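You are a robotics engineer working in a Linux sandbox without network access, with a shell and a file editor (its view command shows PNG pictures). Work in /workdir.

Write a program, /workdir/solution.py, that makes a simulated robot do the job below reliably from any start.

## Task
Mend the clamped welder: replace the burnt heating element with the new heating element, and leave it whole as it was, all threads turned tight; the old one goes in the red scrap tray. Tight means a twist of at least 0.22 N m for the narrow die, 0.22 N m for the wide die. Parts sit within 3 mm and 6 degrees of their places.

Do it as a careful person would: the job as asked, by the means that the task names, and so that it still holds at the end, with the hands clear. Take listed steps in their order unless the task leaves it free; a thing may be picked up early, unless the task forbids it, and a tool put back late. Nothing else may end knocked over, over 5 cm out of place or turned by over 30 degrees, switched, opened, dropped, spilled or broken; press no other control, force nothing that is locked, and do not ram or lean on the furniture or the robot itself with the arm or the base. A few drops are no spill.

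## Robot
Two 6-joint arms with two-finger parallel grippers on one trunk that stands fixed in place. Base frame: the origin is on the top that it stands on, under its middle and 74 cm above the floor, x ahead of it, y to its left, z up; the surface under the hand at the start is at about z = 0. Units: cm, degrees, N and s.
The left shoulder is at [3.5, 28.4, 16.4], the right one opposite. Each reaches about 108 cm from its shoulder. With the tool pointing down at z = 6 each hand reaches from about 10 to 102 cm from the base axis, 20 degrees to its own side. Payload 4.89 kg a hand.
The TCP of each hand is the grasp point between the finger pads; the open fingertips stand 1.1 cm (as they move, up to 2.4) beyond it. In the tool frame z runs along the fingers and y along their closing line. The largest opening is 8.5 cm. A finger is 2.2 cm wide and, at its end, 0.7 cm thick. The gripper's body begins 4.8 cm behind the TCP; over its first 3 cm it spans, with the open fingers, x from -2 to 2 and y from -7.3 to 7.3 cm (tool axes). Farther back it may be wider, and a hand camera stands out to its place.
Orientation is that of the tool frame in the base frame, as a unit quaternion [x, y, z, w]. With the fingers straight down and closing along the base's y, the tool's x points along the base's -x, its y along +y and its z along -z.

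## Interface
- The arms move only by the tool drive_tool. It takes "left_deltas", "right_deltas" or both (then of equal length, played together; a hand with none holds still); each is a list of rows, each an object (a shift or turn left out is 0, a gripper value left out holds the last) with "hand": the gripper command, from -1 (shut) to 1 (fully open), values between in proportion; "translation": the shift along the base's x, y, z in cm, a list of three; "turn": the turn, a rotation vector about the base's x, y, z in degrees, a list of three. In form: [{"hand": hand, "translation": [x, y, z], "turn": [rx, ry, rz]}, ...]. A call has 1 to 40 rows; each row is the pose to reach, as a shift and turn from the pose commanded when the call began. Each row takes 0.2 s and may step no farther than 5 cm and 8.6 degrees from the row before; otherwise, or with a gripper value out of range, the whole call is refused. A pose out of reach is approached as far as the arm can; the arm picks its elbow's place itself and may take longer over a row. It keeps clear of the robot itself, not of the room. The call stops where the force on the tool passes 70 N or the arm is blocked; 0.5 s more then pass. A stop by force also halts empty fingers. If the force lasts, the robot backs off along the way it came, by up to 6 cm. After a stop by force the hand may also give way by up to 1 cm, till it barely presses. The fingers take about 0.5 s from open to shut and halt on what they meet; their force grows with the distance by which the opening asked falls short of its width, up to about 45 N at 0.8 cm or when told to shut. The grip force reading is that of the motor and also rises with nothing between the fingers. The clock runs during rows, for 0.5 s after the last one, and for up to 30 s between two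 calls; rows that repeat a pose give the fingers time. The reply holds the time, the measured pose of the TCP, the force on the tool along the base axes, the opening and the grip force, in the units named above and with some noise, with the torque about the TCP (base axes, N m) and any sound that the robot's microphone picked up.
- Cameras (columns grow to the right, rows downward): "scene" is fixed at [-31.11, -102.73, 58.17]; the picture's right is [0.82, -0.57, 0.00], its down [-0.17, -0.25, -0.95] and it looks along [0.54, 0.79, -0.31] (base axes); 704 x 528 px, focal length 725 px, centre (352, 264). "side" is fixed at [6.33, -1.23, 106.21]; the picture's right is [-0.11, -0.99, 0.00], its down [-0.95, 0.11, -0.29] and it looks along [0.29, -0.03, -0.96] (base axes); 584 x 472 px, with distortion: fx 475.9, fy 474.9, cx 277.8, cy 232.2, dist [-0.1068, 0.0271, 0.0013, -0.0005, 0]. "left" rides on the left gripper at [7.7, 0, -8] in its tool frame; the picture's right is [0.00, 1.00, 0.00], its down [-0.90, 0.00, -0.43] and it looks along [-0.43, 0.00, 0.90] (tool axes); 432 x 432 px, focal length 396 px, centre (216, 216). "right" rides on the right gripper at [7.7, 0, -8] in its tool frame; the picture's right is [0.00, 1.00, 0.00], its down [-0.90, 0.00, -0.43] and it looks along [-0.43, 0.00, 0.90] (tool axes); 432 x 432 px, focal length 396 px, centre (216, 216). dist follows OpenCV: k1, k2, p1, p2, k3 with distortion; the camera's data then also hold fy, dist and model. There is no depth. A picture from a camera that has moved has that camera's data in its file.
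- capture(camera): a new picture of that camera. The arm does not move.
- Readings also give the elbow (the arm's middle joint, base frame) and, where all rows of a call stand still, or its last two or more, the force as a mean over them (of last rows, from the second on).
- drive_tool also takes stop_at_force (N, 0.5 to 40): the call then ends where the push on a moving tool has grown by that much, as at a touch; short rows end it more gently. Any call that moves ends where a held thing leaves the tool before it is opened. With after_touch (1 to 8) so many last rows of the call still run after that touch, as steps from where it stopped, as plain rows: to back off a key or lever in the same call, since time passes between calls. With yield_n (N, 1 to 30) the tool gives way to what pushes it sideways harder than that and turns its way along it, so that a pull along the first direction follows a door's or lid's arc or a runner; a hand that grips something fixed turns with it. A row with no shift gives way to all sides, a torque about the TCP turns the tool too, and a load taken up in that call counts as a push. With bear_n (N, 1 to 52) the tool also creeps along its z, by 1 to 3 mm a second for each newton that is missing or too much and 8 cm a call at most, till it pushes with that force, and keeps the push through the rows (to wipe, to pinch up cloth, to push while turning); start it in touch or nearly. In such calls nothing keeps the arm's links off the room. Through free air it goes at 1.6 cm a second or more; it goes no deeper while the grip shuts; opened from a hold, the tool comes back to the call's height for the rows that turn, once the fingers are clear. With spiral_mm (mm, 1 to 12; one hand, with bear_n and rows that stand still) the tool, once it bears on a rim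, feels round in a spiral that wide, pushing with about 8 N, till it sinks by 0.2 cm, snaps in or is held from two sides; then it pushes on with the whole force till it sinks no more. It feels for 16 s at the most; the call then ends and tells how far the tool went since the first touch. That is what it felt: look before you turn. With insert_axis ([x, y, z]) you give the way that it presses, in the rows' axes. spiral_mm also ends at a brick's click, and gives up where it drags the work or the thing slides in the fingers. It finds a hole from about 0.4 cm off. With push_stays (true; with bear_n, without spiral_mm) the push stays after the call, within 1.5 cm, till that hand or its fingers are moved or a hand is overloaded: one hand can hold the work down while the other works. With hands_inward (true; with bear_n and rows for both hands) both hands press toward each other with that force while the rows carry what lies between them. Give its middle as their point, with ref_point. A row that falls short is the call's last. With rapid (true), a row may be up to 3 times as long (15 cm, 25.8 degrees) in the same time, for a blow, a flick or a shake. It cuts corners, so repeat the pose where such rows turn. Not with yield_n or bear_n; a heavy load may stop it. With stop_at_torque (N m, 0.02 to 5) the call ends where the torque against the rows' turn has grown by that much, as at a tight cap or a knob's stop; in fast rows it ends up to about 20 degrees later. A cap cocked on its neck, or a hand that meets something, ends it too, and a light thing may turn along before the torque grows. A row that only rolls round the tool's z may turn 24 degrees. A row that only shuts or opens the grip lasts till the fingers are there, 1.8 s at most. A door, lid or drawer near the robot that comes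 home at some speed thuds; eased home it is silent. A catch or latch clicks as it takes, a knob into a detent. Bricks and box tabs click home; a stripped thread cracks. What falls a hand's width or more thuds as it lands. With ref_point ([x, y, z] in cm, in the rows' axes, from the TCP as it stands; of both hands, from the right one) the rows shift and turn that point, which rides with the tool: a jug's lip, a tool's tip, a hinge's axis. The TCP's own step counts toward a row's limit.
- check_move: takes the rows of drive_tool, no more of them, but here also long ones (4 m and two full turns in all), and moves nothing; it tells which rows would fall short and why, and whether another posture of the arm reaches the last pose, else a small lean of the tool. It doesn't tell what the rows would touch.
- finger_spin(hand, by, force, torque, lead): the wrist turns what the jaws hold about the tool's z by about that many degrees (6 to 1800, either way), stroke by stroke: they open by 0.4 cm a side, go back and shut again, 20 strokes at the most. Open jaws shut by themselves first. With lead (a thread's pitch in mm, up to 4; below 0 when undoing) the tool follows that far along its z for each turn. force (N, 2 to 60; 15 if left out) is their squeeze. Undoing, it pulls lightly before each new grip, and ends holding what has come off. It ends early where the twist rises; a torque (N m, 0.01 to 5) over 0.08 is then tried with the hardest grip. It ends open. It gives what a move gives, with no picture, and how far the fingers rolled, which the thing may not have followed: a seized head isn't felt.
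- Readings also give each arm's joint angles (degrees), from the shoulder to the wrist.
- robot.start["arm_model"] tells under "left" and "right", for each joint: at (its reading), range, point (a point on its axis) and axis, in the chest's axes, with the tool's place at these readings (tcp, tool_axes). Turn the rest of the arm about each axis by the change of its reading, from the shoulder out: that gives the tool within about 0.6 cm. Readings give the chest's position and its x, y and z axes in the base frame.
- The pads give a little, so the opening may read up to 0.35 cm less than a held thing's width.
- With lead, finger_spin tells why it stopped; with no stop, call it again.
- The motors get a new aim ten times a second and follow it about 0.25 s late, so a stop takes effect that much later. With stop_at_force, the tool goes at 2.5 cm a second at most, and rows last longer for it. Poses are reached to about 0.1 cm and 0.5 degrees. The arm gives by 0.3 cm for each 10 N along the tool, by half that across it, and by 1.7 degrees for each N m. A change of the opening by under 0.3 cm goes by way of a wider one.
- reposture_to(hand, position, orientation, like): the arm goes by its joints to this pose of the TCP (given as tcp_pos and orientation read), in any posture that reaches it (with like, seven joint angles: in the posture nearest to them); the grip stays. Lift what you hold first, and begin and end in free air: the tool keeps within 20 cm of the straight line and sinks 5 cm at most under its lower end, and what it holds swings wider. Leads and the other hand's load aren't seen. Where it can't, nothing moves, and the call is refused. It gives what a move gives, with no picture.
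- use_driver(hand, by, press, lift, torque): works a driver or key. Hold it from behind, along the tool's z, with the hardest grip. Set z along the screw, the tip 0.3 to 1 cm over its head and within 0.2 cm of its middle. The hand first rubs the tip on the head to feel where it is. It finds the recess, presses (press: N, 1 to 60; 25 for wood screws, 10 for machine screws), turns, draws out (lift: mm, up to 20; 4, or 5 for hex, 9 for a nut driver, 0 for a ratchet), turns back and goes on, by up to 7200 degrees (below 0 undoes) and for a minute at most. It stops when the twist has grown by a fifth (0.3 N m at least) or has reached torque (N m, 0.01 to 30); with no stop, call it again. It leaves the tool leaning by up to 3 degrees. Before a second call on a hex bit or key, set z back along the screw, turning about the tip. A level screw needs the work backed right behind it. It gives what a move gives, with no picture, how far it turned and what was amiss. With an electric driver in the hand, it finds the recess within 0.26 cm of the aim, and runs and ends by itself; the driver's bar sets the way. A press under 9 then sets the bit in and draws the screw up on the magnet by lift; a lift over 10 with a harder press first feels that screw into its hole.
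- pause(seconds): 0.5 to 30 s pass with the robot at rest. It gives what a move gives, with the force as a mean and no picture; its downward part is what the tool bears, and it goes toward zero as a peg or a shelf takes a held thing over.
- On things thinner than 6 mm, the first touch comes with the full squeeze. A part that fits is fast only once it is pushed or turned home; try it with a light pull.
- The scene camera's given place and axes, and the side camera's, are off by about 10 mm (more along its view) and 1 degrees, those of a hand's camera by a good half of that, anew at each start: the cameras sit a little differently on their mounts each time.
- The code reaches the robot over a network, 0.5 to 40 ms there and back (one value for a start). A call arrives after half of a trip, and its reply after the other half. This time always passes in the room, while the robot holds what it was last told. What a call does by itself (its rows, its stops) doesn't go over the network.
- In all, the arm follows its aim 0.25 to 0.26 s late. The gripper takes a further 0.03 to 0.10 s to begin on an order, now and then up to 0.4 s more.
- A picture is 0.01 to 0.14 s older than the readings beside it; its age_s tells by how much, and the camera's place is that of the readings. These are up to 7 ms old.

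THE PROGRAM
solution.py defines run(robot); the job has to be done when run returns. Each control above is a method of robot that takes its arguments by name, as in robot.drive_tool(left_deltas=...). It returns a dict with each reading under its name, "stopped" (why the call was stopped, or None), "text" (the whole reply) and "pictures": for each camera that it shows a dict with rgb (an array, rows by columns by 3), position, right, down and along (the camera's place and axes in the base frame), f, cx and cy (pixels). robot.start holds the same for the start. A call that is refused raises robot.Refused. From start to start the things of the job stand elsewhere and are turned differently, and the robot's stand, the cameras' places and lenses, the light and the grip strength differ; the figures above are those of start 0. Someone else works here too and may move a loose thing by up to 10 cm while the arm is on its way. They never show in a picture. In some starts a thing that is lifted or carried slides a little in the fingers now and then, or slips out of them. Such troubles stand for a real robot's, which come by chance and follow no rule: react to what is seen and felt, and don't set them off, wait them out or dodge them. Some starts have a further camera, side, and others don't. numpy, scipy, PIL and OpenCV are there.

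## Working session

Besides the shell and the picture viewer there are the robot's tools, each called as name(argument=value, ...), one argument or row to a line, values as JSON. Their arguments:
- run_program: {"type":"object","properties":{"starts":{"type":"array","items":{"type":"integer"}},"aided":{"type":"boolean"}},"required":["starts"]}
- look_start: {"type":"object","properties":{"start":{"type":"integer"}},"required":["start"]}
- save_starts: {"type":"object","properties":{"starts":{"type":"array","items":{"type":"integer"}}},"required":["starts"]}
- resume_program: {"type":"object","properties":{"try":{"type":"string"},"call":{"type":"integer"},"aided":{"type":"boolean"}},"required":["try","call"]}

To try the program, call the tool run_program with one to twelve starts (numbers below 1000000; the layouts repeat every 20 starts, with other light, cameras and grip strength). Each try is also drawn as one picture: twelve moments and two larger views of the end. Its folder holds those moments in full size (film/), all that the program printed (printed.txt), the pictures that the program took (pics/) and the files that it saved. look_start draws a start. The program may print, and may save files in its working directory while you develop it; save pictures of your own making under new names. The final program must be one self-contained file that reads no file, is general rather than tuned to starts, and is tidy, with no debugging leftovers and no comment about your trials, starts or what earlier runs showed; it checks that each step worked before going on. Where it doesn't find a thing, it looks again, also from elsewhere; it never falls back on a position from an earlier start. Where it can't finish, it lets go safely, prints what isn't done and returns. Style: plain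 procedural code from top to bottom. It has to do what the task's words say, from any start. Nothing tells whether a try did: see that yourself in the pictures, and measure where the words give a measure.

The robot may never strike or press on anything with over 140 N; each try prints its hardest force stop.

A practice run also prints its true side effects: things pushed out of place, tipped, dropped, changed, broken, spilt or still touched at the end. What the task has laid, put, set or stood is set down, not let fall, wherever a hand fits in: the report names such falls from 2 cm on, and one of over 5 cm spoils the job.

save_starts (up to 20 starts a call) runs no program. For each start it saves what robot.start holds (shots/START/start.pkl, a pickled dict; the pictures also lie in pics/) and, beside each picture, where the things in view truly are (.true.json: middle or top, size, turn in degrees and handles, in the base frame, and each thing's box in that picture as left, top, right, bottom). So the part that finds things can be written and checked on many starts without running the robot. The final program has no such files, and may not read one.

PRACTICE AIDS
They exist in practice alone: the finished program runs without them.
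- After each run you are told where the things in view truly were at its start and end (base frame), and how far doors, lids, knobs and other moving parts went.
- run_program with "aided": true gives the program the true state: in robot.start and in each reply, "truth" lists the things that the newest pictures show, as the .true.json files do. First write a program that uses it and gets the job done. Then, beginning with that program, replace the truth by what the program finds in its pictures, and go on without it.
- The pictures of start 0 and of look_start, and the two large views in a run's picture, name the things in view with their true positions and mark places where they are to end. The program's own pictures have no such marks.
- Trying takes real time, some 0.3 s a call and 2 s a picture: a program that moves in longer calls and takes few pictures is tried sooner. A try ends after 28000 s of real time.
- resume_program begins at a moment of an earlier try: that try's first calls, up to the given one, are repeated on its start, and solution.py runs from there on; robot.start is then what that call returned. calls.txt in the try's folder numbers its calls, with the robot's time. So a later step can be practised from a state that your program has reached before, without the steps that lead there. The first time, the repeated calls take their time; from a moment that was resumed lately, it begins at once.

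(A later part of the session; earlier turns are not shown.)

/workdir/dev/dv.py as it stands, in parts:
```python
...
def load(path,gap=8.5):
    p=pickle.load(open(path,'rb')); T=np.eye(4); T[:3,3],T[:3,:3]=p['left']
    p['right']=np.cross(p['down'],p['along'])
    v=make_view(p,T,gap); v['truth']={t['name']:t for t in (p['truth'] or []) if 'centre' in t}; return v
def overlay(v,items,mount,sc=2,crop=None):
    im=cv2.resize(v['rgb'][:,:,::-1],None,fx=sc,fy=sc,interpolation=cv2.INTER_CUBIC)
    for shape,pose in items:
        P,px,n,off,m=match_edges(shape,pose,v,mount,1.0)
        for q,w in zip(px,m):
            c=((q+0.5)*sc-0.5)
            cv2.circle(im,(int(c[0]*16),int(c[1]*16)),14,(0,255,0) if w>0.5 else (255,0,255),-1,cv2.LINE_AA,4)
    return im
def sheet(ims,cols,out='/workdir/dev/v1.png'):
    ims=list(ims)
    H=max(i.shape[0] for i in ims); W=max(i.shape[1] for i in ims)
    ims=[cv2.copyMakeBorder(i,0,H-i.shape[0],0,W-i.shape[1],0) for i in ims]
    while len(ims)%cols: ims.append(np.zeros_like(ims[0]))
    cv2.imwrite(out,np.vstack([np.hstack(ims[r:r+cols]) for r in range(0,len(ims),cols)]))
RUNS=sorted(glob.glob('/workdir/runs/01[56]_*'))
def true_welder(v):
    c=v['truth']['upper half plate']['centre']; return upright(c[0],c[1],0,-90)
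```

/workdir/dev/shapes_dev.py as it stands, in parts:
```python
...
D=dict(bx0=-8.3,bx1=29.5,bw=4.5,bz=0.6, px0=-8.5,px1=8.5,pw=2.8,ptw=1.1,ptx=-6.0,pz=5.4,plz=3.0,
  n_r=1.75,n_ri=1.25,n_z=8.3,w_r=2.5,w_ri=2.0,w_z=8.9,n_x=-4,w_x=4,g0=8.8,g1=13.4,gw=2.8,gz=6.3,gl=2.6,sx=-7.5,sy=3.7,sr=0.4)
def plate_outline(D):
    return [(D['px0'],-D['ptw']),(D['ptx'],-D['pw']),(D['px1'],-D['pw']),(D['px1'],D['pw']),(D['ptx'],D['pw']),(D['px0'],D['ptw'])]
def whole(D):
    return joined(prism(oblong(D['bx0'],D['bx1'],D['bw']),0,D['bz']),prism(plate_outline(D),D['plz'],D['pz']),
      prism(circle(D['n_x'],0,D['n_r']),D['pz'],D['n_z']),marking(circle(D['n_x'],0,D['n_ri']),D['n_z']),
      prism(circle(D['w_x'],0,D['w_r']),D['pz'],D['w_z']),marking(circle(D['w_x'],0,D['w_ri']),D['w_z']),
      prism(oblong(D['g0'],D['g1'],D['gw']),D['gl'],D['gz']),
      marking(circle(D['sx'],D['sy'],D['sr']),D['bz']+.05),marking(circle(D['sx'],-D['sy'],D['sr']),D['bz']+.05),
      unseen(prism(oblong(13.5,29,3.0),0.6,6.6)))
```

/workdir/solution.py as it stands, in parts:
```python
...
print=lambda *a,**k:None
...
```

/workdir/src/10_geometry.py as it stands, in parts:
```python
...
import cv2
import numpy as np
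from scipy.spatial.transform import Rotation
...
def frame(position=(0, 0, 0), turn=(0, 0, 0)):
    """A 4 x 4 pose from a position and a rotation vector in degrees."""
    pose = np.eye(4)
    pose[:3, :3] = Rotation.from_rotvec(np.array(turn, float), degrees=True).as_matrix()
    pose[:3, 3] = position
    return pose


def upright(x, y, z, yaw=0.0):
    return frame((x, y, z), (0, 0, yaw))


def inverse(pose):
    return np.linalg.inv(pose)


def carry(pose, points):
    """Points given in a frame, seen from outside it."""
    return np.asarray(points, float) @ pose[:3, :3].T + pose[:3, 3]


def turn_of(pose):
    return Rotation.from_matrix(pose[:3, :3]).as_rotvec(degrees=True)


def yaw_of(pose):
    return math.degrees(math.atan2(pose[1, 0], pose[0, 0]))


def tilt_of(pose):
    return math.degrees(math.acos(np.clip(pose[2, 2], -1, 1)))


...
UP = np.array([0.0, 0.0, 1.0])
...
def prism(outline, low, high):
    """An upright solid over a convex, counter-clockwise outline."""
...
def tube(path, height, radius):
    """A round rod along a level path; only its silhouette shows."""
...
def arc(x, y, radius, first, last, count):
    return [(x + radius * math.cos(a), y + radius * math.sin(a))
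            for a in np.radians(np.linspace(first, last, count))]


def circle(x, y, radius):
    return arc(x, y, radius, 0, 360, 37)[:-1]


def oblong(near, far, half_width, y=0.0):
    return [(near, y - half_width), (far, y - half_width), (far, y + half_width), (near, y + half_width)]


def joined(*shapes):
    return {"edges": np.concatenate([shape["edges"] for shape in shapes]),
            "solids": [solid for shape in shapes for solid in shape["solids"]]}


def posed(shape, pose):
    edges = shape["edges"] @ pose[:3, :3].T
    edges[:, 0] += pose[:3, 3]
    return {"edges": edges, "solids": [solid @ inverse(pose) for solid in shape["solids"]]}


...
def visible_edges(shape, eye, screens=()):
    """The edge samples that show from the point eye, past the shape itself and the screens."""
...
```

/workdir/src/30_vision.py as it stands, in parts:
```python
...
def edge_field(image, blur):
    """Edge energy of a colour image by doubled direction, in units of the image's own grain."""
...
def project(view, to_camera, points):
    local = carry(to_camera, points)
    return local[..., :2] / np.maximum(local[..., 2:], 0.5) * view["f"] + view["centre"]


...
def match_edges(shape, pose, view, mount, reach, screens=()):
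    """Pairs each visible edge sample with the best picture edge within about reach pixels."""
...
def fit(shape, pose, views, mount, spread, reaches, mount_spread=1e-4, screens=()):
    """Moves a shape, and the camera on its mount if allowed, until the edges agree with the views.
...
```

View /workdir/dev/v1.png

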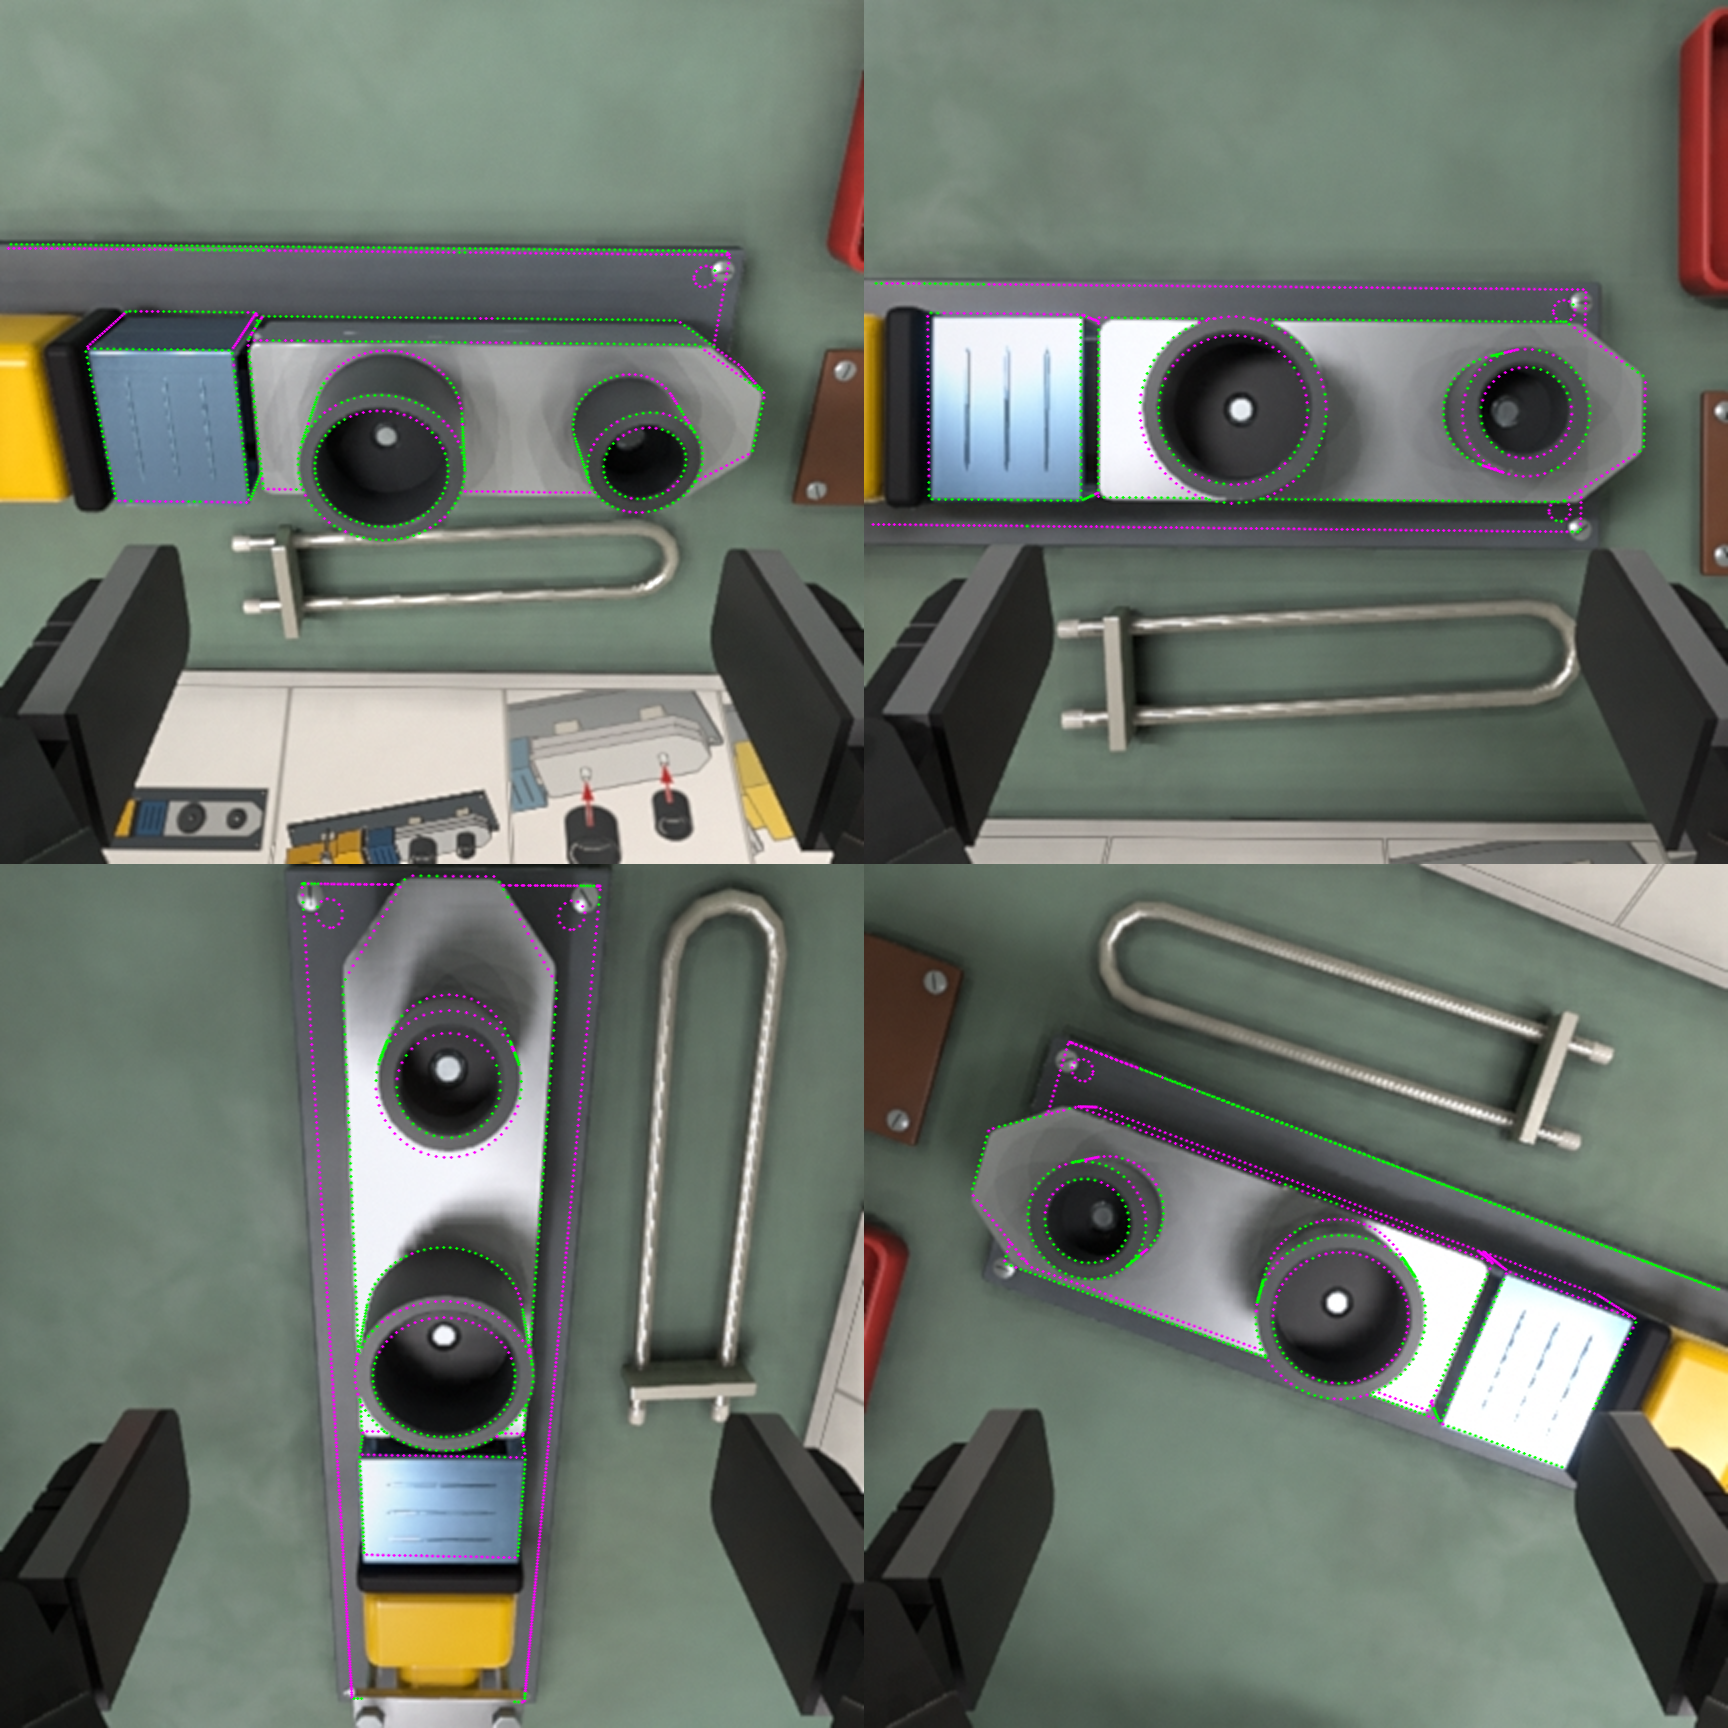

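```bash
cd /workdir; cat > dev/t2.py <<'E'
exec(open('/workdir/dev/dv.py').read()); exec(open('/workdir/dev/shapes_dev.py').read())
D.update(bx0=-9.0,bw=5.0,sx=-8.2,sy=4.2,bx1=30,ptx=-5.9)
data=[]
for d in RUNS[:8]:
    vs=[load(f'{d}/c{i}.pkl') for i in range(5)]; data.append([vs,true_welder(vs[0]),np.eye(4)])
def refit(first):
    sh=whole(D)
    for e in data:
        p,m,s=fit(sh,e[1],e[0],e[2] if not first else np.eye(4),[.1,.1,.01,.01,.01,.05],[12,12,8,8,5,5,3,3,2,2,1.5,1,1] if first else [2,1.5,1,1],[.6]*6)
        e[1]=p;e[2]=m
        if first!=0 or it==3: print(p[:3,3],m[:3,3],turn_of(m),round(s,2))
def total():
    sh=whole(D); t=0
    for vs,W,m in data:
        for v in vs: t+=match_edges(sh,W,v,m,1.0)[4].mean()
    return t/len(data)/5
for it in range(4):
    refit(it==0)
    for k in (['bx0','bw','bz','ptw','ptx','plz','n_ri','w_ri','sx','sy','sr']+(['px0','px1','pw','pz','n_r','n_z','w_r','w_z','g0','g1','gw','gz','gl'] if it else [])):
        b=D[k]; st=[.12,.06,.04,.02][it]; sc=[]
        for q in (-2,-1,0,1,2): D[k]=b+q*st; sc.append(total())
        D[k]=round(b+(np.argmax(sc)-2)*st,3)
    print(total(),D,flush=True)
E
time python3 dev/t2.py
```

```text
[38.14 -2.94 -0.02] [-0.22  0.69 -1.17] [ 0.7  -0.23 -0.48] 0.68
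[38.14 -3.06 -0.  ] [-0.36  0.25  1.63] [ 0.33 -0.64  0.31] 0.69
[38.13 -2.93 -0.  ] [-0.32  0.45 -0.05] [ 0.86 -0.16 -0.33] 0.73
[38.13  1.91  0.02] [-0.07 -0.13  0.66] [ 0.18 -0.25  0.42] 0.72
[38.2  -2.96 -0.03] [-0.06 -0.51 -0.07] [ 0.24 -0.76  0.22] 0.74
[38.17  6.97 -0.  ] [ 0.3  -0.46 -0.21] [ 0.16 -0.12 -0.07] 0.7
[33.14  7.01  0.02] [ 0.14 -0.2   0.36] [ 0.26 -0.41  0.82] 0.64
[28.23 -3.04 -0.01] [-0.07 -0.57  1.04] [ 0.02  0.11 -0.04] 0.66
0.7117517796004812 {'bx0': np.float64(-9.0), 'bx1': 30, 'bw': np.float64(5.0), 'bz': np.float64(0.72), 'px0': -8.5, 'px1': 8.5, 'pw': 2.8, 'ptw': np.float64(1.34), 'ptx': np.float64(-6.14), 'pz': 5.4, 'plz': np.float64(3.0), 'n_r': 1.75, 'n_ri': np.float64(1.25), 'n_z': 8.3, 'w_r': 2.5, 'w_ri': np.float64(2.0), 'w_z': 8.9, 'n_x': -4, 'w_x': 4, 'g0': 8.8, 'g1': 13.4, 'gw': 2.8, 'gz': 6.3, 'gl': 2.6, 'sx': np.float64(-8.2), 'sy': np.float64(4.2), 'sr': np.float64(0.4)}
0.730875182394324 {'bx0': np.float64(-9.0), 'bx1': 30, 'bw': np.float64(5.0), 'bz': np.float64(0.78), 'px0': np.float64(-8.5), 'px1': np.float64(8.56), 'pw': np.float64(2.8), 'ptw': np.float64(1.28), 'ptx': np.float64(-6.26), 'pz': np.float64(5.4), 'plz': np.float64(3.0), 'n_r': np.float64(1.75), 'n_ri': np.float64(1.25), 'n_z': np.float64(8.3), 'w_r': np.float64(2.5), 'w_ri': np.float64(2.06), 'w_z': np.float64(8.96), 'n_x': -4, 'w_x': 4, 'g0': np.float64(8.8), 'g1': np.float64(13.4), 'gw': np.float64(2.8), 'gz': np.float64(6.24), 'gl': np.float64(2.66), 'sx': np.float64(-8.26), 'sy': np.float64(4.2), 'sr': np.float64(0.4)}
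0.7427579373020156 {'bx0': np.float64(-8.92), 'bx1': 30, 'bw': np.float64(5.0), 'bz': np.float64(0.78), 'px0': np.float64(-8.5), 'px1': np.float64(8.52), 'pw': np.float64(2.8), 'ptw': np.float64(1.32), 'ptx': np.float64(-6.34), 'pz': np.float64(5.44), 'plz': np.float64(3.0), 'n_r': np.float64(1.75), 'n_ri': np.float64(1.25), 'n_z': np.float64(8.26), 'w_r': np.float64(2.5), 'w_ri': np.float64(2.06), 'w_z': np.float64(8.96), 'n_x': -4, 'w_x': 4, 'g0': np.float64(8.84), 'g1': np.float64(13.4), 'gw': np.float64(2.8), 'gz': np.float64(6.24), 'gl': np.float64(2.66), 'sx': np.float64(-8.22), 'sy': np.float64(4.2), 'sr': np.float64(0.4)}
[38.14 -2.93 -0.04] [-0.33  0.62 -1.17] [ 0.54  0.02 -0.41] 0.73
[38.15 -3.06  0.01] [-0.31  0.21  1.61] [ 0.22 -0.77  0.33] 0.74
[38.13 -2.93 -0.02] [-0.34  0.4  -0.08] [ 0.72 -0.11 -0.35] 0.79
[38.12  1.91  0.05] [-0.1  -0.19  0.62] [ 0.02 -0.18  0.49] 0.76
[38.19 -2.96 -0.04] [-0.11 -0.55 -0.06] [ 0.15 -0.62  0.32] 0.78
[38.17  6.97 -0.  ] [ 0.26 -0.52 -0.23] [ 0.01 -0.01 -0.02] 0.73
[33.14  7.02  0.07] [ 0.12 -0.18  0.25] [ 0.27 -0.34  0.63] 0.69
[28.22 -3.03 -0.01] [-0.1  -0.63  1.04] [-0.12  0.18 -0.1 ] 0.71
0.7501725461324628 {'bx0': np.float64(-8.94), 'bx1': 30, 'bw': np.float64(5.0), 'bz': np.float64(0.8), 'px0': np.float64(-8.48), 'px1': np.float64(8.54), 'pw': np.float64(2.82), 'ptw': np.float64(1.28), 'ptx': np.float64(-6.38), 'pz': np.float64(5.42), 'plz': np.float64(3.0), 'n_r': np.float64(1.75), 'n_ri': np.float64(1.25), 'n_z': np.float64(8.28), 'w_r': np.float64(2.5), 'w_ri': np.float64(2.06), 'w_z': np.float64(8.96), 'n_x': -4, 'w_x': 4, 'g0': np.float64(8.84), 'g1': np.float64(13.4), 'gw': np.float64(2.78), 'gz': np.float64(6.24), 'gl': np.float64(2.62), 'sx': np.float64(-8.22), 'sy': np.float64(4.22), 'sr': np.float64(0.4)}
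real	1m15.080s
user	1m14.886s
sys	0m0.440s
```

```bash
cd /workdir; python3 - <<'E'
import re
s=open('dev/shapes_dev.py').read()
s=s.replace("def plate_outline","D.update(bx0=-9.0,bx1=30,bw=5.0,bz=0.8,ptw=1.28,ptx=-6.4,w_ri=2.06,w_z=8.94,n_z=8.28,g0=8.84,gz=6.25,sx=-8.2,sy=4.2)\ndef plate_outline",1)
open('dev/shapes_dev.py','w').write(s)
E
cat > dev/t3.py <<'E'
exec(open('/workdir/dev/dv.py').read()); exec(open('/workdir/dev/shapes_dev.py').read())
sh=whole(D)
for d in RUNS[:20]:
    vs=[load(f'{d}/c{i}.pkl') for i in range(5)]; W=true_welder(vs[0])
    p,m,s=fit(sh,W,vs,np.eye(4),[1,1,.5,.01,.01,1],[12,12,8,8,5,5,3,3,2,2,1.5,1,1,1,1],[.6]*6)
    out=[]
    for i,v in enumerate(vs):
        q,_,s2=fit(sh,p,[v],m,[1,1,.001,.001,.001,1],[3,2,1.5,1,1])
        out.append('%5.2f %5.2f a%.2f'%(*(q[:2,3]-p[:2,3]),pickle.load(open(f'{d}/c{i}.pkl','rb'))['age_s']))
    print(d[-2:],p[:3,3]-W[:3,3],'%.2f'%(yaw_of(p)+90),'%.2f'%s,' | '.join(out))
E
time python3 dev/t3.py
```

```text
20 [-0.05  0.06 -0.04] -0.20 0.73  0.00 -0.01 a0.03 | -0.00  0.01 a0.04 |  0.00  0.00 a0.03 | -0.00 -0.00 a0.03 | -0.00 -0.01 a0.03
21 [-0.05 -0.06  0.03] 0.03 0.74 -0.01  0.02 a0.02 | -0.00 -0.01 a0.03 |  0.01 -0.02 a0.04 | -0.01  0.01 a0.02 |  0.01 -0.01 a0.02
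22 [-0.07  0.07 -0.02] 0.26 0.79 -0.00  0.00 a0.04 |  0.00 -0.01 a0.02 |  0.01 -0.00 a0.03 | -0.00  0.02 a0.04 | -0.01 -0.02 a0.02
23 [-0.06 -0.09  0.09] -0.38 0.76  0.01  0.01 a0.10 | -0.00 -0.01 a0.10 | -0.00  0.02 a0.09 | -0.00  0.00 a0.09 | -0.00 -0.03 a0.09
24 [ 0.01  0.04 -0.04] -0.56 0.79  0.00 -0.00 a0.05 |  0.00  0.02 a0.03 | -0.00 -0.01 a0.04 |  0.01  0.01 a0.03 | -0.00 -0.02 a0.04
25 [-0.01 -0.03  0.03] -0.52 0.73 -0.00  0.00 a0.04 |  0.00  0.01 a0.05 | -0.01 -0.00 a0.04 |  0.00 -0.01 a0.03 |  0.00 -0.00 a0.03
26 [-0.1   0.02  0.09] 1.23 0.69  0.03 -0.04 a0.12 |  0.00  0.00 a0.10 | -0.01  0.07 a0.11 |  0.00  0.01 a0.11 | -0.03 -0.05 a0.12
27 [ 0.02 -0.04 -0.  ] 0.20 0.71  0.00  0.00 a0.03 | -0.01 -0.01 a0.03 |  0.01  0.02 a0.03 | -0.02 -0.00 a0.03 |  0.00  0.00 a0.04
28 [-0.01 -0.01  0.01] -0.16 0.80  0.01  0.00 a0.03 |  0.00 -0.01 a0.03 | -0.00  0.02 a0.02 |  0.00  0.00 a0.03 | -0.01 -0.03 a0.01
29 [-0.06 -0.02  0.05] 0.08 0.80  0.01 -0.02 a0.04 | -0.00  0.00 a0.02 |  0.00  0.02 a0.04 | -0.00  0.00 a0.03 | -0.01 -0.01 a0.02
30 [-0.02 -0.11  0.06] 0.43 0.69  0.02 -0.05 a0.08 | -0.00  0.03 a0.09 | -0.00  0.02 a0.10 |  0.00  0.01 a0.10 | -0.02 -0.04 a0.09
31 [ 0.08 -0.02  0.  ] -0.31 0.69  0.02 -0.00 a0.10 | -0.00 -0.00 a0.12 | -0.01  0.04 a0.10 |  0.00 -0.00 a0.11 | -0.02 -0.10 a0.11
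32 [ 0.05 -0.01  0.02] 0.21 0.74  0.01  0.01 a0.03 | -0.00 -0.01 a0.03 |  0.01  0.01 a0.03 | -0.01  0.01 a0.04 | -0.01 -0.02 a0.02
33 [ 0.14 -0.06 -0.03] -0.90 0.71 -0.00  0.03 a0.10 | -0.01  0.00 a0.09 |  0.00 -0.03 a0.11 | -0.01  0.01 a0.10 |  0.02 -0.04 a0.10
34 [ 0.08  0.07 -0.06] 0.20 0.79 -0.01  0.00 a0.07 | -0.00 -0.04 a0.09 |  0.01  0.01 a0.07 | -0.01 -0.01 a0.09 |  0.00  0.02 a0.10
35 [-0.01  0.03 -0.06] -0.05 0.73  0.00 -0.02 a0.04 |  0.01  0.02 a0.03 | -0.01 -0.00 a0.03 |  0.02  0.00 a0.02 | -0.01 -0.02 a0.03
36 [ 0.03 -0.04  0.07] -0.04 0.83  0.01 -0.00 a0.13 |  0.00  0.00 a0.12 | -0.00 -0.00 a0.12 |  0.01  0.02 a0.11 | -0.02 -0.04 a0.12
37 [-0.02  0.1   0.06] 0.26 0.74  0.02 -0.01 a0.03 |  0.00  0.01 a0.02 | -0.01  0.02 a0.05 |  0.01  0.01 a0.03 | -0.01 -0.04 a0.03
38 [ 0.07 -0.02 -0.03] -0.16 0.73 -0.00 -0.00 a0.05 |  0.00  0.01 a0.03 | -0.00 -0.01 a0.05 |  0.01 -0.00 a0.04 |  0.00  0.00 a0.06
39 [0.07 0.08 0.08] 0.04 0.79  0.01 -0.03 a0.06 | -0.00  0.02 a0.09 | -0.01  0.04 a0.07 |  0.00 -0.01 a0.07 | -0.00 -0.01 a0.08
real	0m20.731s
user	0m20.700s
sys	0m0.385s
```

```bash
cd /workdir; cat > dev/t3.py <<'E'
exec(open('/workdir/dev/dv.py').read()); exec(open('/workdir/dev/shapes_dev.py').read())
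sh=whole(D)
for d in RUNS[:20]:
    names='s0 s1 c0 c1 c2 c3 c4 n0 n1 n2'.split()
    vs=[load(f'{d}/{n}.pkl') for n in names]; W=true_welder(vs[2])
    p,m,s=fit(sh,W,vs,np.eye(4),[1,1,.5,.01,.01,1],[12,12,8,8,5,5,3,3,2,2,1.5,1,1,1,1,1,1],[.6]*6)
    out=[]
    for i,v in enumerate(vs):
        q,_,s2=fit(sh,p,[v],m,[1,1,.001,.001,.001,.001],[3,2,1.5,1,1])
        out.append('%3d %3d'%(*(q[:2,3]-p[:2,3])*100,))
    print(d[-2:],p[:3,3]-W[:3,3],'%.2f'%(yaw_of(p)+90),'%.2f'%s,'|'.join(out))
E
time python3 dev/t3.py
```

```text
20 [-0.07  0.07 -0.03] -0.03 0.70  -2   6|  0   0|  1   0|  0   0|  0   0|  0   0|  1   0| -1  -1| -2   0| -2   0
21 [-0.05 -0.06  0.04] 0.06 0.73   0   2| -1  -3|  0   2|  0   0|  1  -1| -1   1|  0   0|  0   0|  0  -2|  0  -1
22 [-0.06  0.07 -0.01] -0.04 0.78   0   0|  0   0|  0   0|  0   0|  0   0| -1   2| -1  -1|  0  -1| -3   1| -2  -4
23 [-0.09 -0.09  0.13] 0.18 0.75  -2  -4| -1  -1|  1   2|  0   0|  0   4|  0   0|  0  -3| -5   1| 10  -6|  0   0
24 [-0.02  0.04 -0.04] 0.06 0.77   0  -2| -2   1|  1   0|  0   2|  0   0|  0   0|  0  -2|  2  -1| -3   2|  1  -5
25 [-0.03 -0.03  0.05] -0.01 0.71  -4   5|  0   0|  0   0|  0   1|  0   0| -1  -1|  1   0| -3  -4| -2  -5| -5  -3
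26 [-0.08  0.02 -0.06] 0.20 0.64   7  -6|  0  -1| 14  -6|  0   0|  0   2|  0   1| -1   3| -7   0|  9   5| -2   0
27 [ 0.02 -0.04  0.04] 0.03 0.69  -2   0| -1  -1|  0   0|  0  -1|  1   2| -3   0|  0   0|  0   0|  2  -6|  0   0
28 [-0.01 -0.01  0.03] 0.03 0.78  -1  -6| -2   0|  1   1|  0   0|  0   3|  0   0| -1  -2| -1   0|  2  -7|  0  -5
29 [-0.06 -0.02  0.06] 0.02 0.79  -2  -2|  0   0|  1  -1|  0   0|  0   2| -1   0|  0   0| -2  -3|  2   1| 20  -3
30 [-0.   -0.11  0.09] 0.17 0.67  -1   4|  0  -5|  2  -4|  0   3|  0   3| -1   1| -2  -3|  2   1|  1   1|  0 -14
31 [ 0.05 -0.02  0.15] 0.31 0.68   0   9| -4  -1|  2   0|  1   0| -1   9| -1  -1|  0 -13|  0   0| -3 -17|  0   0
32 [ 0.06 -0.01  0.03] 0.01 0.73   1   1|  0   0|  1   0|  0  -1|  0   0| -1   1|  0  -2|  0   1| -1   6| 10  -7
33 [ 0.1  -0.07  0.02] 0.04 0.67  -2  -3|  0  -5|  0   6|  0   1| -1   0| -3   0|  2  -2| -2   5|  5  -4|  0  -6
34 [ 0.08  0.07 -0.02] 0.04 0.77  -6  -1| -1   3|  0   1|  0  -3|  1   2| -1   0|  0   1|  5  -2| -6  -1|  2  -3
35 [-0.02  0.02 -0.01] 0.02 0.70  -5   4| -5   0|  0  -1|  1   2|  0   1|  0   0|  0  -2|  1  -1| -2  -4|  0  -3
36 [ 0.02 -0.04  0.07] 0.18 0.83   0  -5|  0   1|  0   0|  0   0|  0   0|  0   1| -1  -4|  0   0|  0  -4|  0   0
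37 [-0.01  0.1   0.08] 0.05 0.72   0  -2|  0   1|  2  -1|  0   1| -1   2|  0   0| -1  -3| -4   0| -2   6| 11  -9
38 [ 0.06 -0.02 -0.01] -0.02 0.70  -2   0|  0   0|  0   0|  0   1|  0   0|  0   0|  0   0|  0   0|  3   0| -6 -12
39 [0.07 0.08 0.09] 0.03 0.80   1  -1|  0   0|  1  -2|  0   1|  0   5|  0  -1|  0  -1|  0   0|  3   6|  0   0
real	0m41.839s
user	0m41.880s
sys	0m0.413s
```

```bash
cd /workdir; cat > dev/t4.py <<'E'
exec(open('/workdir/dev/dv.py').read()); exec(open('/workdir/dev/shapes_dev.py').read())
sh=whole(D); cal={}
for d in RUNS:
    vs=[load(f'{d}/{n}.pkl') for n in 's0 s1 c0 c1 c2 c3 c4'.split()]; W=true_welder(vs[2])
    p,m,s=fit(sh,W,vs,np.eye(4),[1,1,.5,.01,.01,1],[12,12,8,8,5,5,3,3,2,2,1.5,1,1,1,1,1,1],[.6]*6); cal[d]=(p,m)
vs=[load(f'/workdir/runs/002_start0/{n}.pkl') for n in 'top_a top_b top_all obl_a obl_b top_new top_rack'.split()]+[load('/workdir/runs/008_start0/guard_pre.pkl',7.2)]
p,m,s=fit(sh,upright(38.2,-3,0,-90),vs[:7],np.eye(4),[.1,.1,.02,.01,.01,.05],[12,12,8,8,5,5,3,3,2,2,1.5,1,1,1,1,1,1],[.6]*6); cal[0]=(p,m); print(p[:3,3],m[:3,3],turn_of(m),s)
pickle.dump(cal,open('/workdir/dev/cal.pkl','wb'))
def ortho(v,mount,pose,z,box,res):
    xs=np.arange(box[0],box[1],res); ys=np.arange(box[3],box[2],-res)
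    P=np.dstack([*np.meshgrid(xs,ys),np.full((len(ys),len(xs)),z)])
    px=project(v,inverse(v['camera']@mount)@pose,P)
    im=cv2.remap(v['rgb'][:,:,::-1],px.astype(np.float32),None,cv2.INTER_CUBIC)
    for x in range(int(np.ceil(box[0])),int(box[1])+1):
        for y in range(int(np.ceil(box[2])),int(box[3])+1):
            cv2.circle(im,(int((x-box[0])/res),int((box[3]-y)/res)),2 if x%5==0 and y%5==0 else 1,(255,0,255),-1)
    return im
E=upright(47.5,-4.2,0,-87)@frame((7.6,0,0))
b=load('/workdir/runs/010_start0/bare_top2.pkl',6); b2=load('/workdir/runs/010_start0/bare_top.pkl',6)
sheet([ortho(vs[5],m,E,0.5,(-19,4,-4,4),1/40),ortho(b,m,p,4.2,(-10,13,-4,4),1/40),ortho(vs[6],m,p,0.5,(-35,-12,-2,7),1/40),ortho(b2,m,p,5.2,(3,20,-4,4),1/40)],2)
E
time python3 dev/t4.py
```

```text
[38.19 -3.03  0.05] [ 0.45 -0.09 -0.88] [0.35 0.13 0.06] 0.7693782503895483
real	0m28.882s
user	0m28.894s
sys	0m0.431s
```

View /workdir/dev/v1.png

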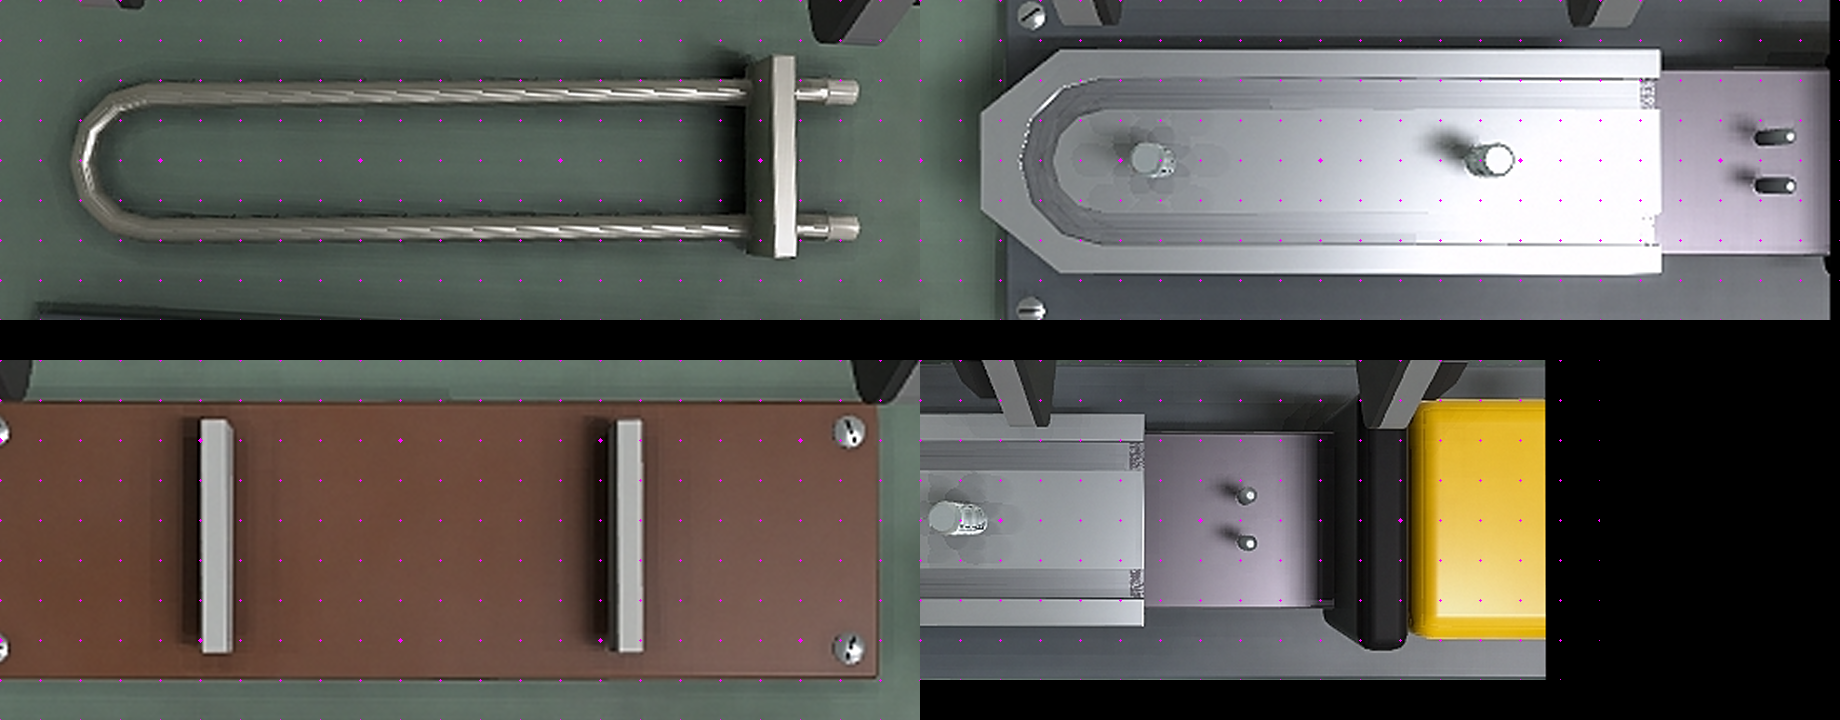

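```bash
cd /workdir; sed -i 's/^import numpy as np$/import numpy as np\nfrom scipy import fft, ndimage/' src/10_geometry.py
cat >> src/30_vision.py <<'E'


def level_grid(middle, cells, cell, height):
    """Points of a level square round middle; columns run along x and rows along y."""
    ticks = (np.arange(cells) - cells // 2) * cell
    return np.dstack([*np.meshgrid(middle[0] + ticks, middle[1] + ticks), np.full((cells, cells), height)])


def resample(view, mount, grid):
    """The picture's colours at the grid points, and where they are really seen."""
    to_camera = inverse(view["camera"] @ mount)
    pixels = project(view, to_camera, grid).astype(np.float32)
    clear = np.zeros(view["rgb"].shape[:2], np.uint8)
    clear[3:-3, 3:-3] = 1
    outline = view["fingers"]["edges"][:, 0]
    for side in np.split(project(view, to_camera, outline).astype(np.int32), 2):
        cv2.fillConvexPoly(clear, cv2.convexHull(side), 0)
    colours = cv2.remap(view["rgb"], pixels, None, cv2.INTER_LINEAR, borderMode=cv2.BORDER_REPLICATE)
    return colours, cv2.remap(clear, pixels, None, cv2.INTER_NEAREST) > 0


def search(shape, rest, view, mount, middle, yaw_step, count, cells=320, cell=0.2):
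    """The likeliest places and yaws of a shape lying in the pose rest, by matching its outline from above."""
    edges = visible_edges(posed(shape, rest), 1e4 * UP)
    edges = edges[np.abs(edges[:, 1, 2]) < 0.7]
    levels = np.round(edges[:, 0, 2] / 1.5)
    layers = []
    for level in np.unique(levels):
        chosen = edges[levels == level]
        colours, seen = resample(view, mount, level_grid(middle, cells, cell, chosen[:, 0, 2].mean()))
        field = edge_field(colours, 0.7) @ np.array([1, 1j]) * seen
        field = ndimage.gaussian_filter(field / (np.abs(field) + 16), 0.8)
        layers.append((chosen[:, 0] @ [1, 1j, 0], chosen[:, 1] @ [1, 1j, 0], fft.fft2(field.astype(np.complex64))))

    yaws = np.arange(0, 360, yaw_step)
    scores = []
    for turn in np.exp(1j * np.radians(yaws)):
        spectrum = 0
        for points, tangents, layer in layers:
            spots = np.round(points * turn / cell)
            template = np.zeros((cells, cells), np.complex64)
            np.add.at(template, (spots.imag.astype(int), spots.real.astype(int)), -(tangents * turn) ** 2)
            spectrum = spectrum + layer * fft.fft2(template).conj()
        scores.append(fft.ifft2(spectrum).real)
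    scores = np.array(scores)
    window = (max(1, 30 // yaw_step), 9, 9)
    peaks = np.argwhere(scores == ndimage.maximum_filter(scores, window, mode="wrap"))
    peaks = peaks[np.argsort(-scores[tuple(peaks.T)])[:count]]
    grid = level_grid(middle, cells, cell, 0.0)
    return [upright(*grid[row, column], yaws[k]) @ rest for k, row, column in peaks]
E
cat >> dev/shapes_dev.py <<'E'
DE=dict(y=1.7,r=0.325,b=-15.35,h=0.5,t0=1.55,t1=2.3,tr=0.35,fw=2.4,ft=0.25,fz=2.1,nr=0.25)
def element(D):
    y=D['y']
    return joined(tube([(-D['ft'],y)]+arc(D['b'],0,y,90,270,7)+[(-D['ft'],-y)],D['h'],D['r']),prism(oblong(-D['ft'],D['ft'],D['fw']),0,D['fz']),
      *[tube([(D['t0'],s*y),(D['t1'],s*y)],D['h'],D['tr']) for s in(-1,1)],*[tube([(D['ft'],s*y),(D['t0'],s*y)],D['h'],D['nr']) for s in(-1,1)])
E
cat > dev/t5.py <<'E'
exec(open('/workdir/dev/dv.py').read()); exec(open('/workdir/dev/shapes_dev.py').read())
cal=pickle.load(open('/workdir/dev/cal.pkl','rb')); el=element(DE); res={}
for d in RUNS:
    W,m=cal[d]; vs=[load(f'{d}/{n}.pkl') for n in 'n0 n1 n2'.split()]; t=vs[0]['truth']['new heating element']
    t0=time.time()
    c=search(el,frame((7.5,0,0.8)),vs[0],m,t['centre'],3,4); t1=time.time()
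    rs=[]
    for k,p in enumerate(c):
        for z,roll in [(-0.8,0),(0.6,0),(0,15),(0,-15)]:
            eye=(vs[0]['camera']@m)[:3,3]; ray=eye-carry(p,[-7.5,0,.5]); q=frame(ray/ray[2]*z)@p@frame(turn=(roll,0,0))
            q,_,s=fit(el,q,vs,m,[2,2,2,15,10,10],[8,8,5,5,3,3,2,1.5,1,1]); rs.append((s,k,z,roll,q))
    rs.sort(key=lambda r:-r[0]); s,k,z,roll,q=rs[0]; res[d]=q
    print(d[-2:],k,z,roll,'%.2f'%s,carry(q,[-7.5,0,1.05])-t['centre'],'%.1f %.1f'%(yaw_of(q)-t['yaw'],tilt_of(q)-t['tilt']),' '.join('%d:%.2f'%(r[1],r[0]) for r in rs[1:7]),'%.1f %.1f'%(t1-t0,time.time()-t1),flush=True)
pickle.dump(res,open('/workdir/dev/el.pkl','wb'))
E
time python3 dev/t5.py
```

```text
20 0 0 15 0.49 [-0.06 -0.02 -0.07] 0.2 2.3 0:0.49 0:0.49 0:0.49 1:0.36 1:0.36 1:0.35 0.8 1.4
21 0 0 15 0.55 [-0.01 -0.06  0.03] -0.1 -1.5 0:0.55 0:0.55 0:0.55 1:0.38 1:0.37 1:0.36 0.7 1.3
22 0 -0.8 0 0.66 [-0.03 -0.01 -0.01] 0.5 -2.1 0:0.65 0:0.64 0:0.49 1:0.45 1:0.45 2:0.45 0.7 1.4
23 0 0 15 0.72 [-0.1   0.08 -0.01] 0.7 0.5 0:0.66 0:0.64 0:0.57 1:0.48 2:0.48 2:0.48 0.7 1.3
24 0 0 15 0.71 [-0.    0.13 -0.1 ] 0.7 0.0 0:0.59 0:0.59 0:0.59 1:0.52 1:0.50 1:0.49 0.8 1.3
25 0 0 15 0.69 [ 0.02 -0.08  0.12] -0.1 -0.7 0:0.69 0:0.68 0:0.57 3:0.46 1:0.46 1:0.46 0.8 1.6
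26 0 0 -15 0.48 [-0.07  0.2  -0.39] -0.0 -5.1 0:0.46 0:0.46 0:0.45 3:0.32 3:0.31 3:0.31 0.7 1.2
27 0 0.6 0 0.67 [-0.03  0.04  0.17] 0.6 0.5 0:0.67 0:0.63 0:0.60 1:0.50 1:0.50 1:0.47 0.7 1.3
28 0 0.6 0 0.78 [ 0.   -0.1   0.01] -0.0 0.4 0:0.78 0:0.62 1:0.59 3:0.57 2:0.57 0:0.57 0.7 1.3
29 0 0 -15 0.70 [-0.17 -0.13 -0.04] 0.1 0.0 0:0.70 0:0.70 0:0.68 1:0.52 1:0.51 1:0.51 0.7 1.3
30 0 0 15 0.67 [ 0.1  -0.18 -0.02] 0.5 0.5 0:0.67 0:0.67 0:0.57 1:0.47 2:0.46 3:0.45 0.7 1.3
31 0 0 -15 0.74 [-0.08 -0.01  0.01] -0.2 1.4 0:0.74 0:0.74 1:0.56 1:0.55 1:0.55 0:0.55 0.7 1.3
32 0 0.6 0 0.65 [ 0.12  0.15 -0.09] -0.0 0.3 0:0.64 0:0.64 0:0.52 1:0.43 2:0.41 2:0.40 0.7 1.3
33 0 -0.8 0 0.50 [ 0.06 -0.13 -0.09] 0.1 0.8 0:0.49 0:0.48 0:0.45 1:0.34 1:0.33 1:0.33 0.7 1.3
34 0 0 -15 0.77 [ 0.14 -0.03  0.04] 0.0 0.1 0:0.62 0:0.60 0:0.59 1:0.57 2:0.56 1:0.51 0.8 1.3
35 0 0.6 0 0.54 [-0.02 -0.11 -0.05] 0.3 1.9 0:0.53 0:0.53 0:0.53 2:0.44 2:0.44 2:0.44 0.7 1.2
36 0 -0.8 0 0.63 [-0.    0.   -0.13] 0.1 0.7 0:0.63 0:0.55 0:0.49 1:0.48 1:0.47 1:0.47 0.7 1.2
37 0 0 15 0.68 [-0.01  0.24 -0.04] -0.3 -0.3 0:0.68 0:0.68 0:0.53 1:0.49 1:0.49 3:0.46 0.7 1.3
38 0 0.6 0 0.66 [ 0.06 -0.11  0.02] 0.0 0.1 0:0.66 0:0.57 3:0.50 1:0.50 2:0.48 0:0.46 0.8 1.3
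39 0 0 -15 0.74 [-0.04 -0.01 -0.03] 0.2 1.9 0:0.74 0:0.65 0:0.64 2:0.54 2:0.53 2:0.51 0.7 1.3
real	0m44.741s
user	0m43.718s
sys	0m1.164s
```

```bash
cd /workdir; cat > dev/t6.py <<'E'
exec(open('/workdir/dev/dv.py').read()); exec(open('/workdir/dev/shapes_dev.py').read())
cal=pickle.load(open('/workdir/dev/cal.pkl','rb')); el=element(DE); res=pickle.load(open('/workdir/dev/el.pkl','rb'))
ims=[]
for i in (0,6,13):
    d=RUNS[i]; W,m=cal[d]
    for n in ('n0','n1','n3'):
        v=load(f'{d}/{n}.pkl'); im=overlay(v,[(el,res[d])],m,2); c=project(v,inverse(v['camera']@m)@res[d],[-6,0,0.5])*2
        x,y=np.clip(c.astype(int)-260,0,864-520); ims.append(im[y:y+520,x:x+520])
sheet(ims,3)
E
python3 dev/t6.py
```

```text
(no output)
```

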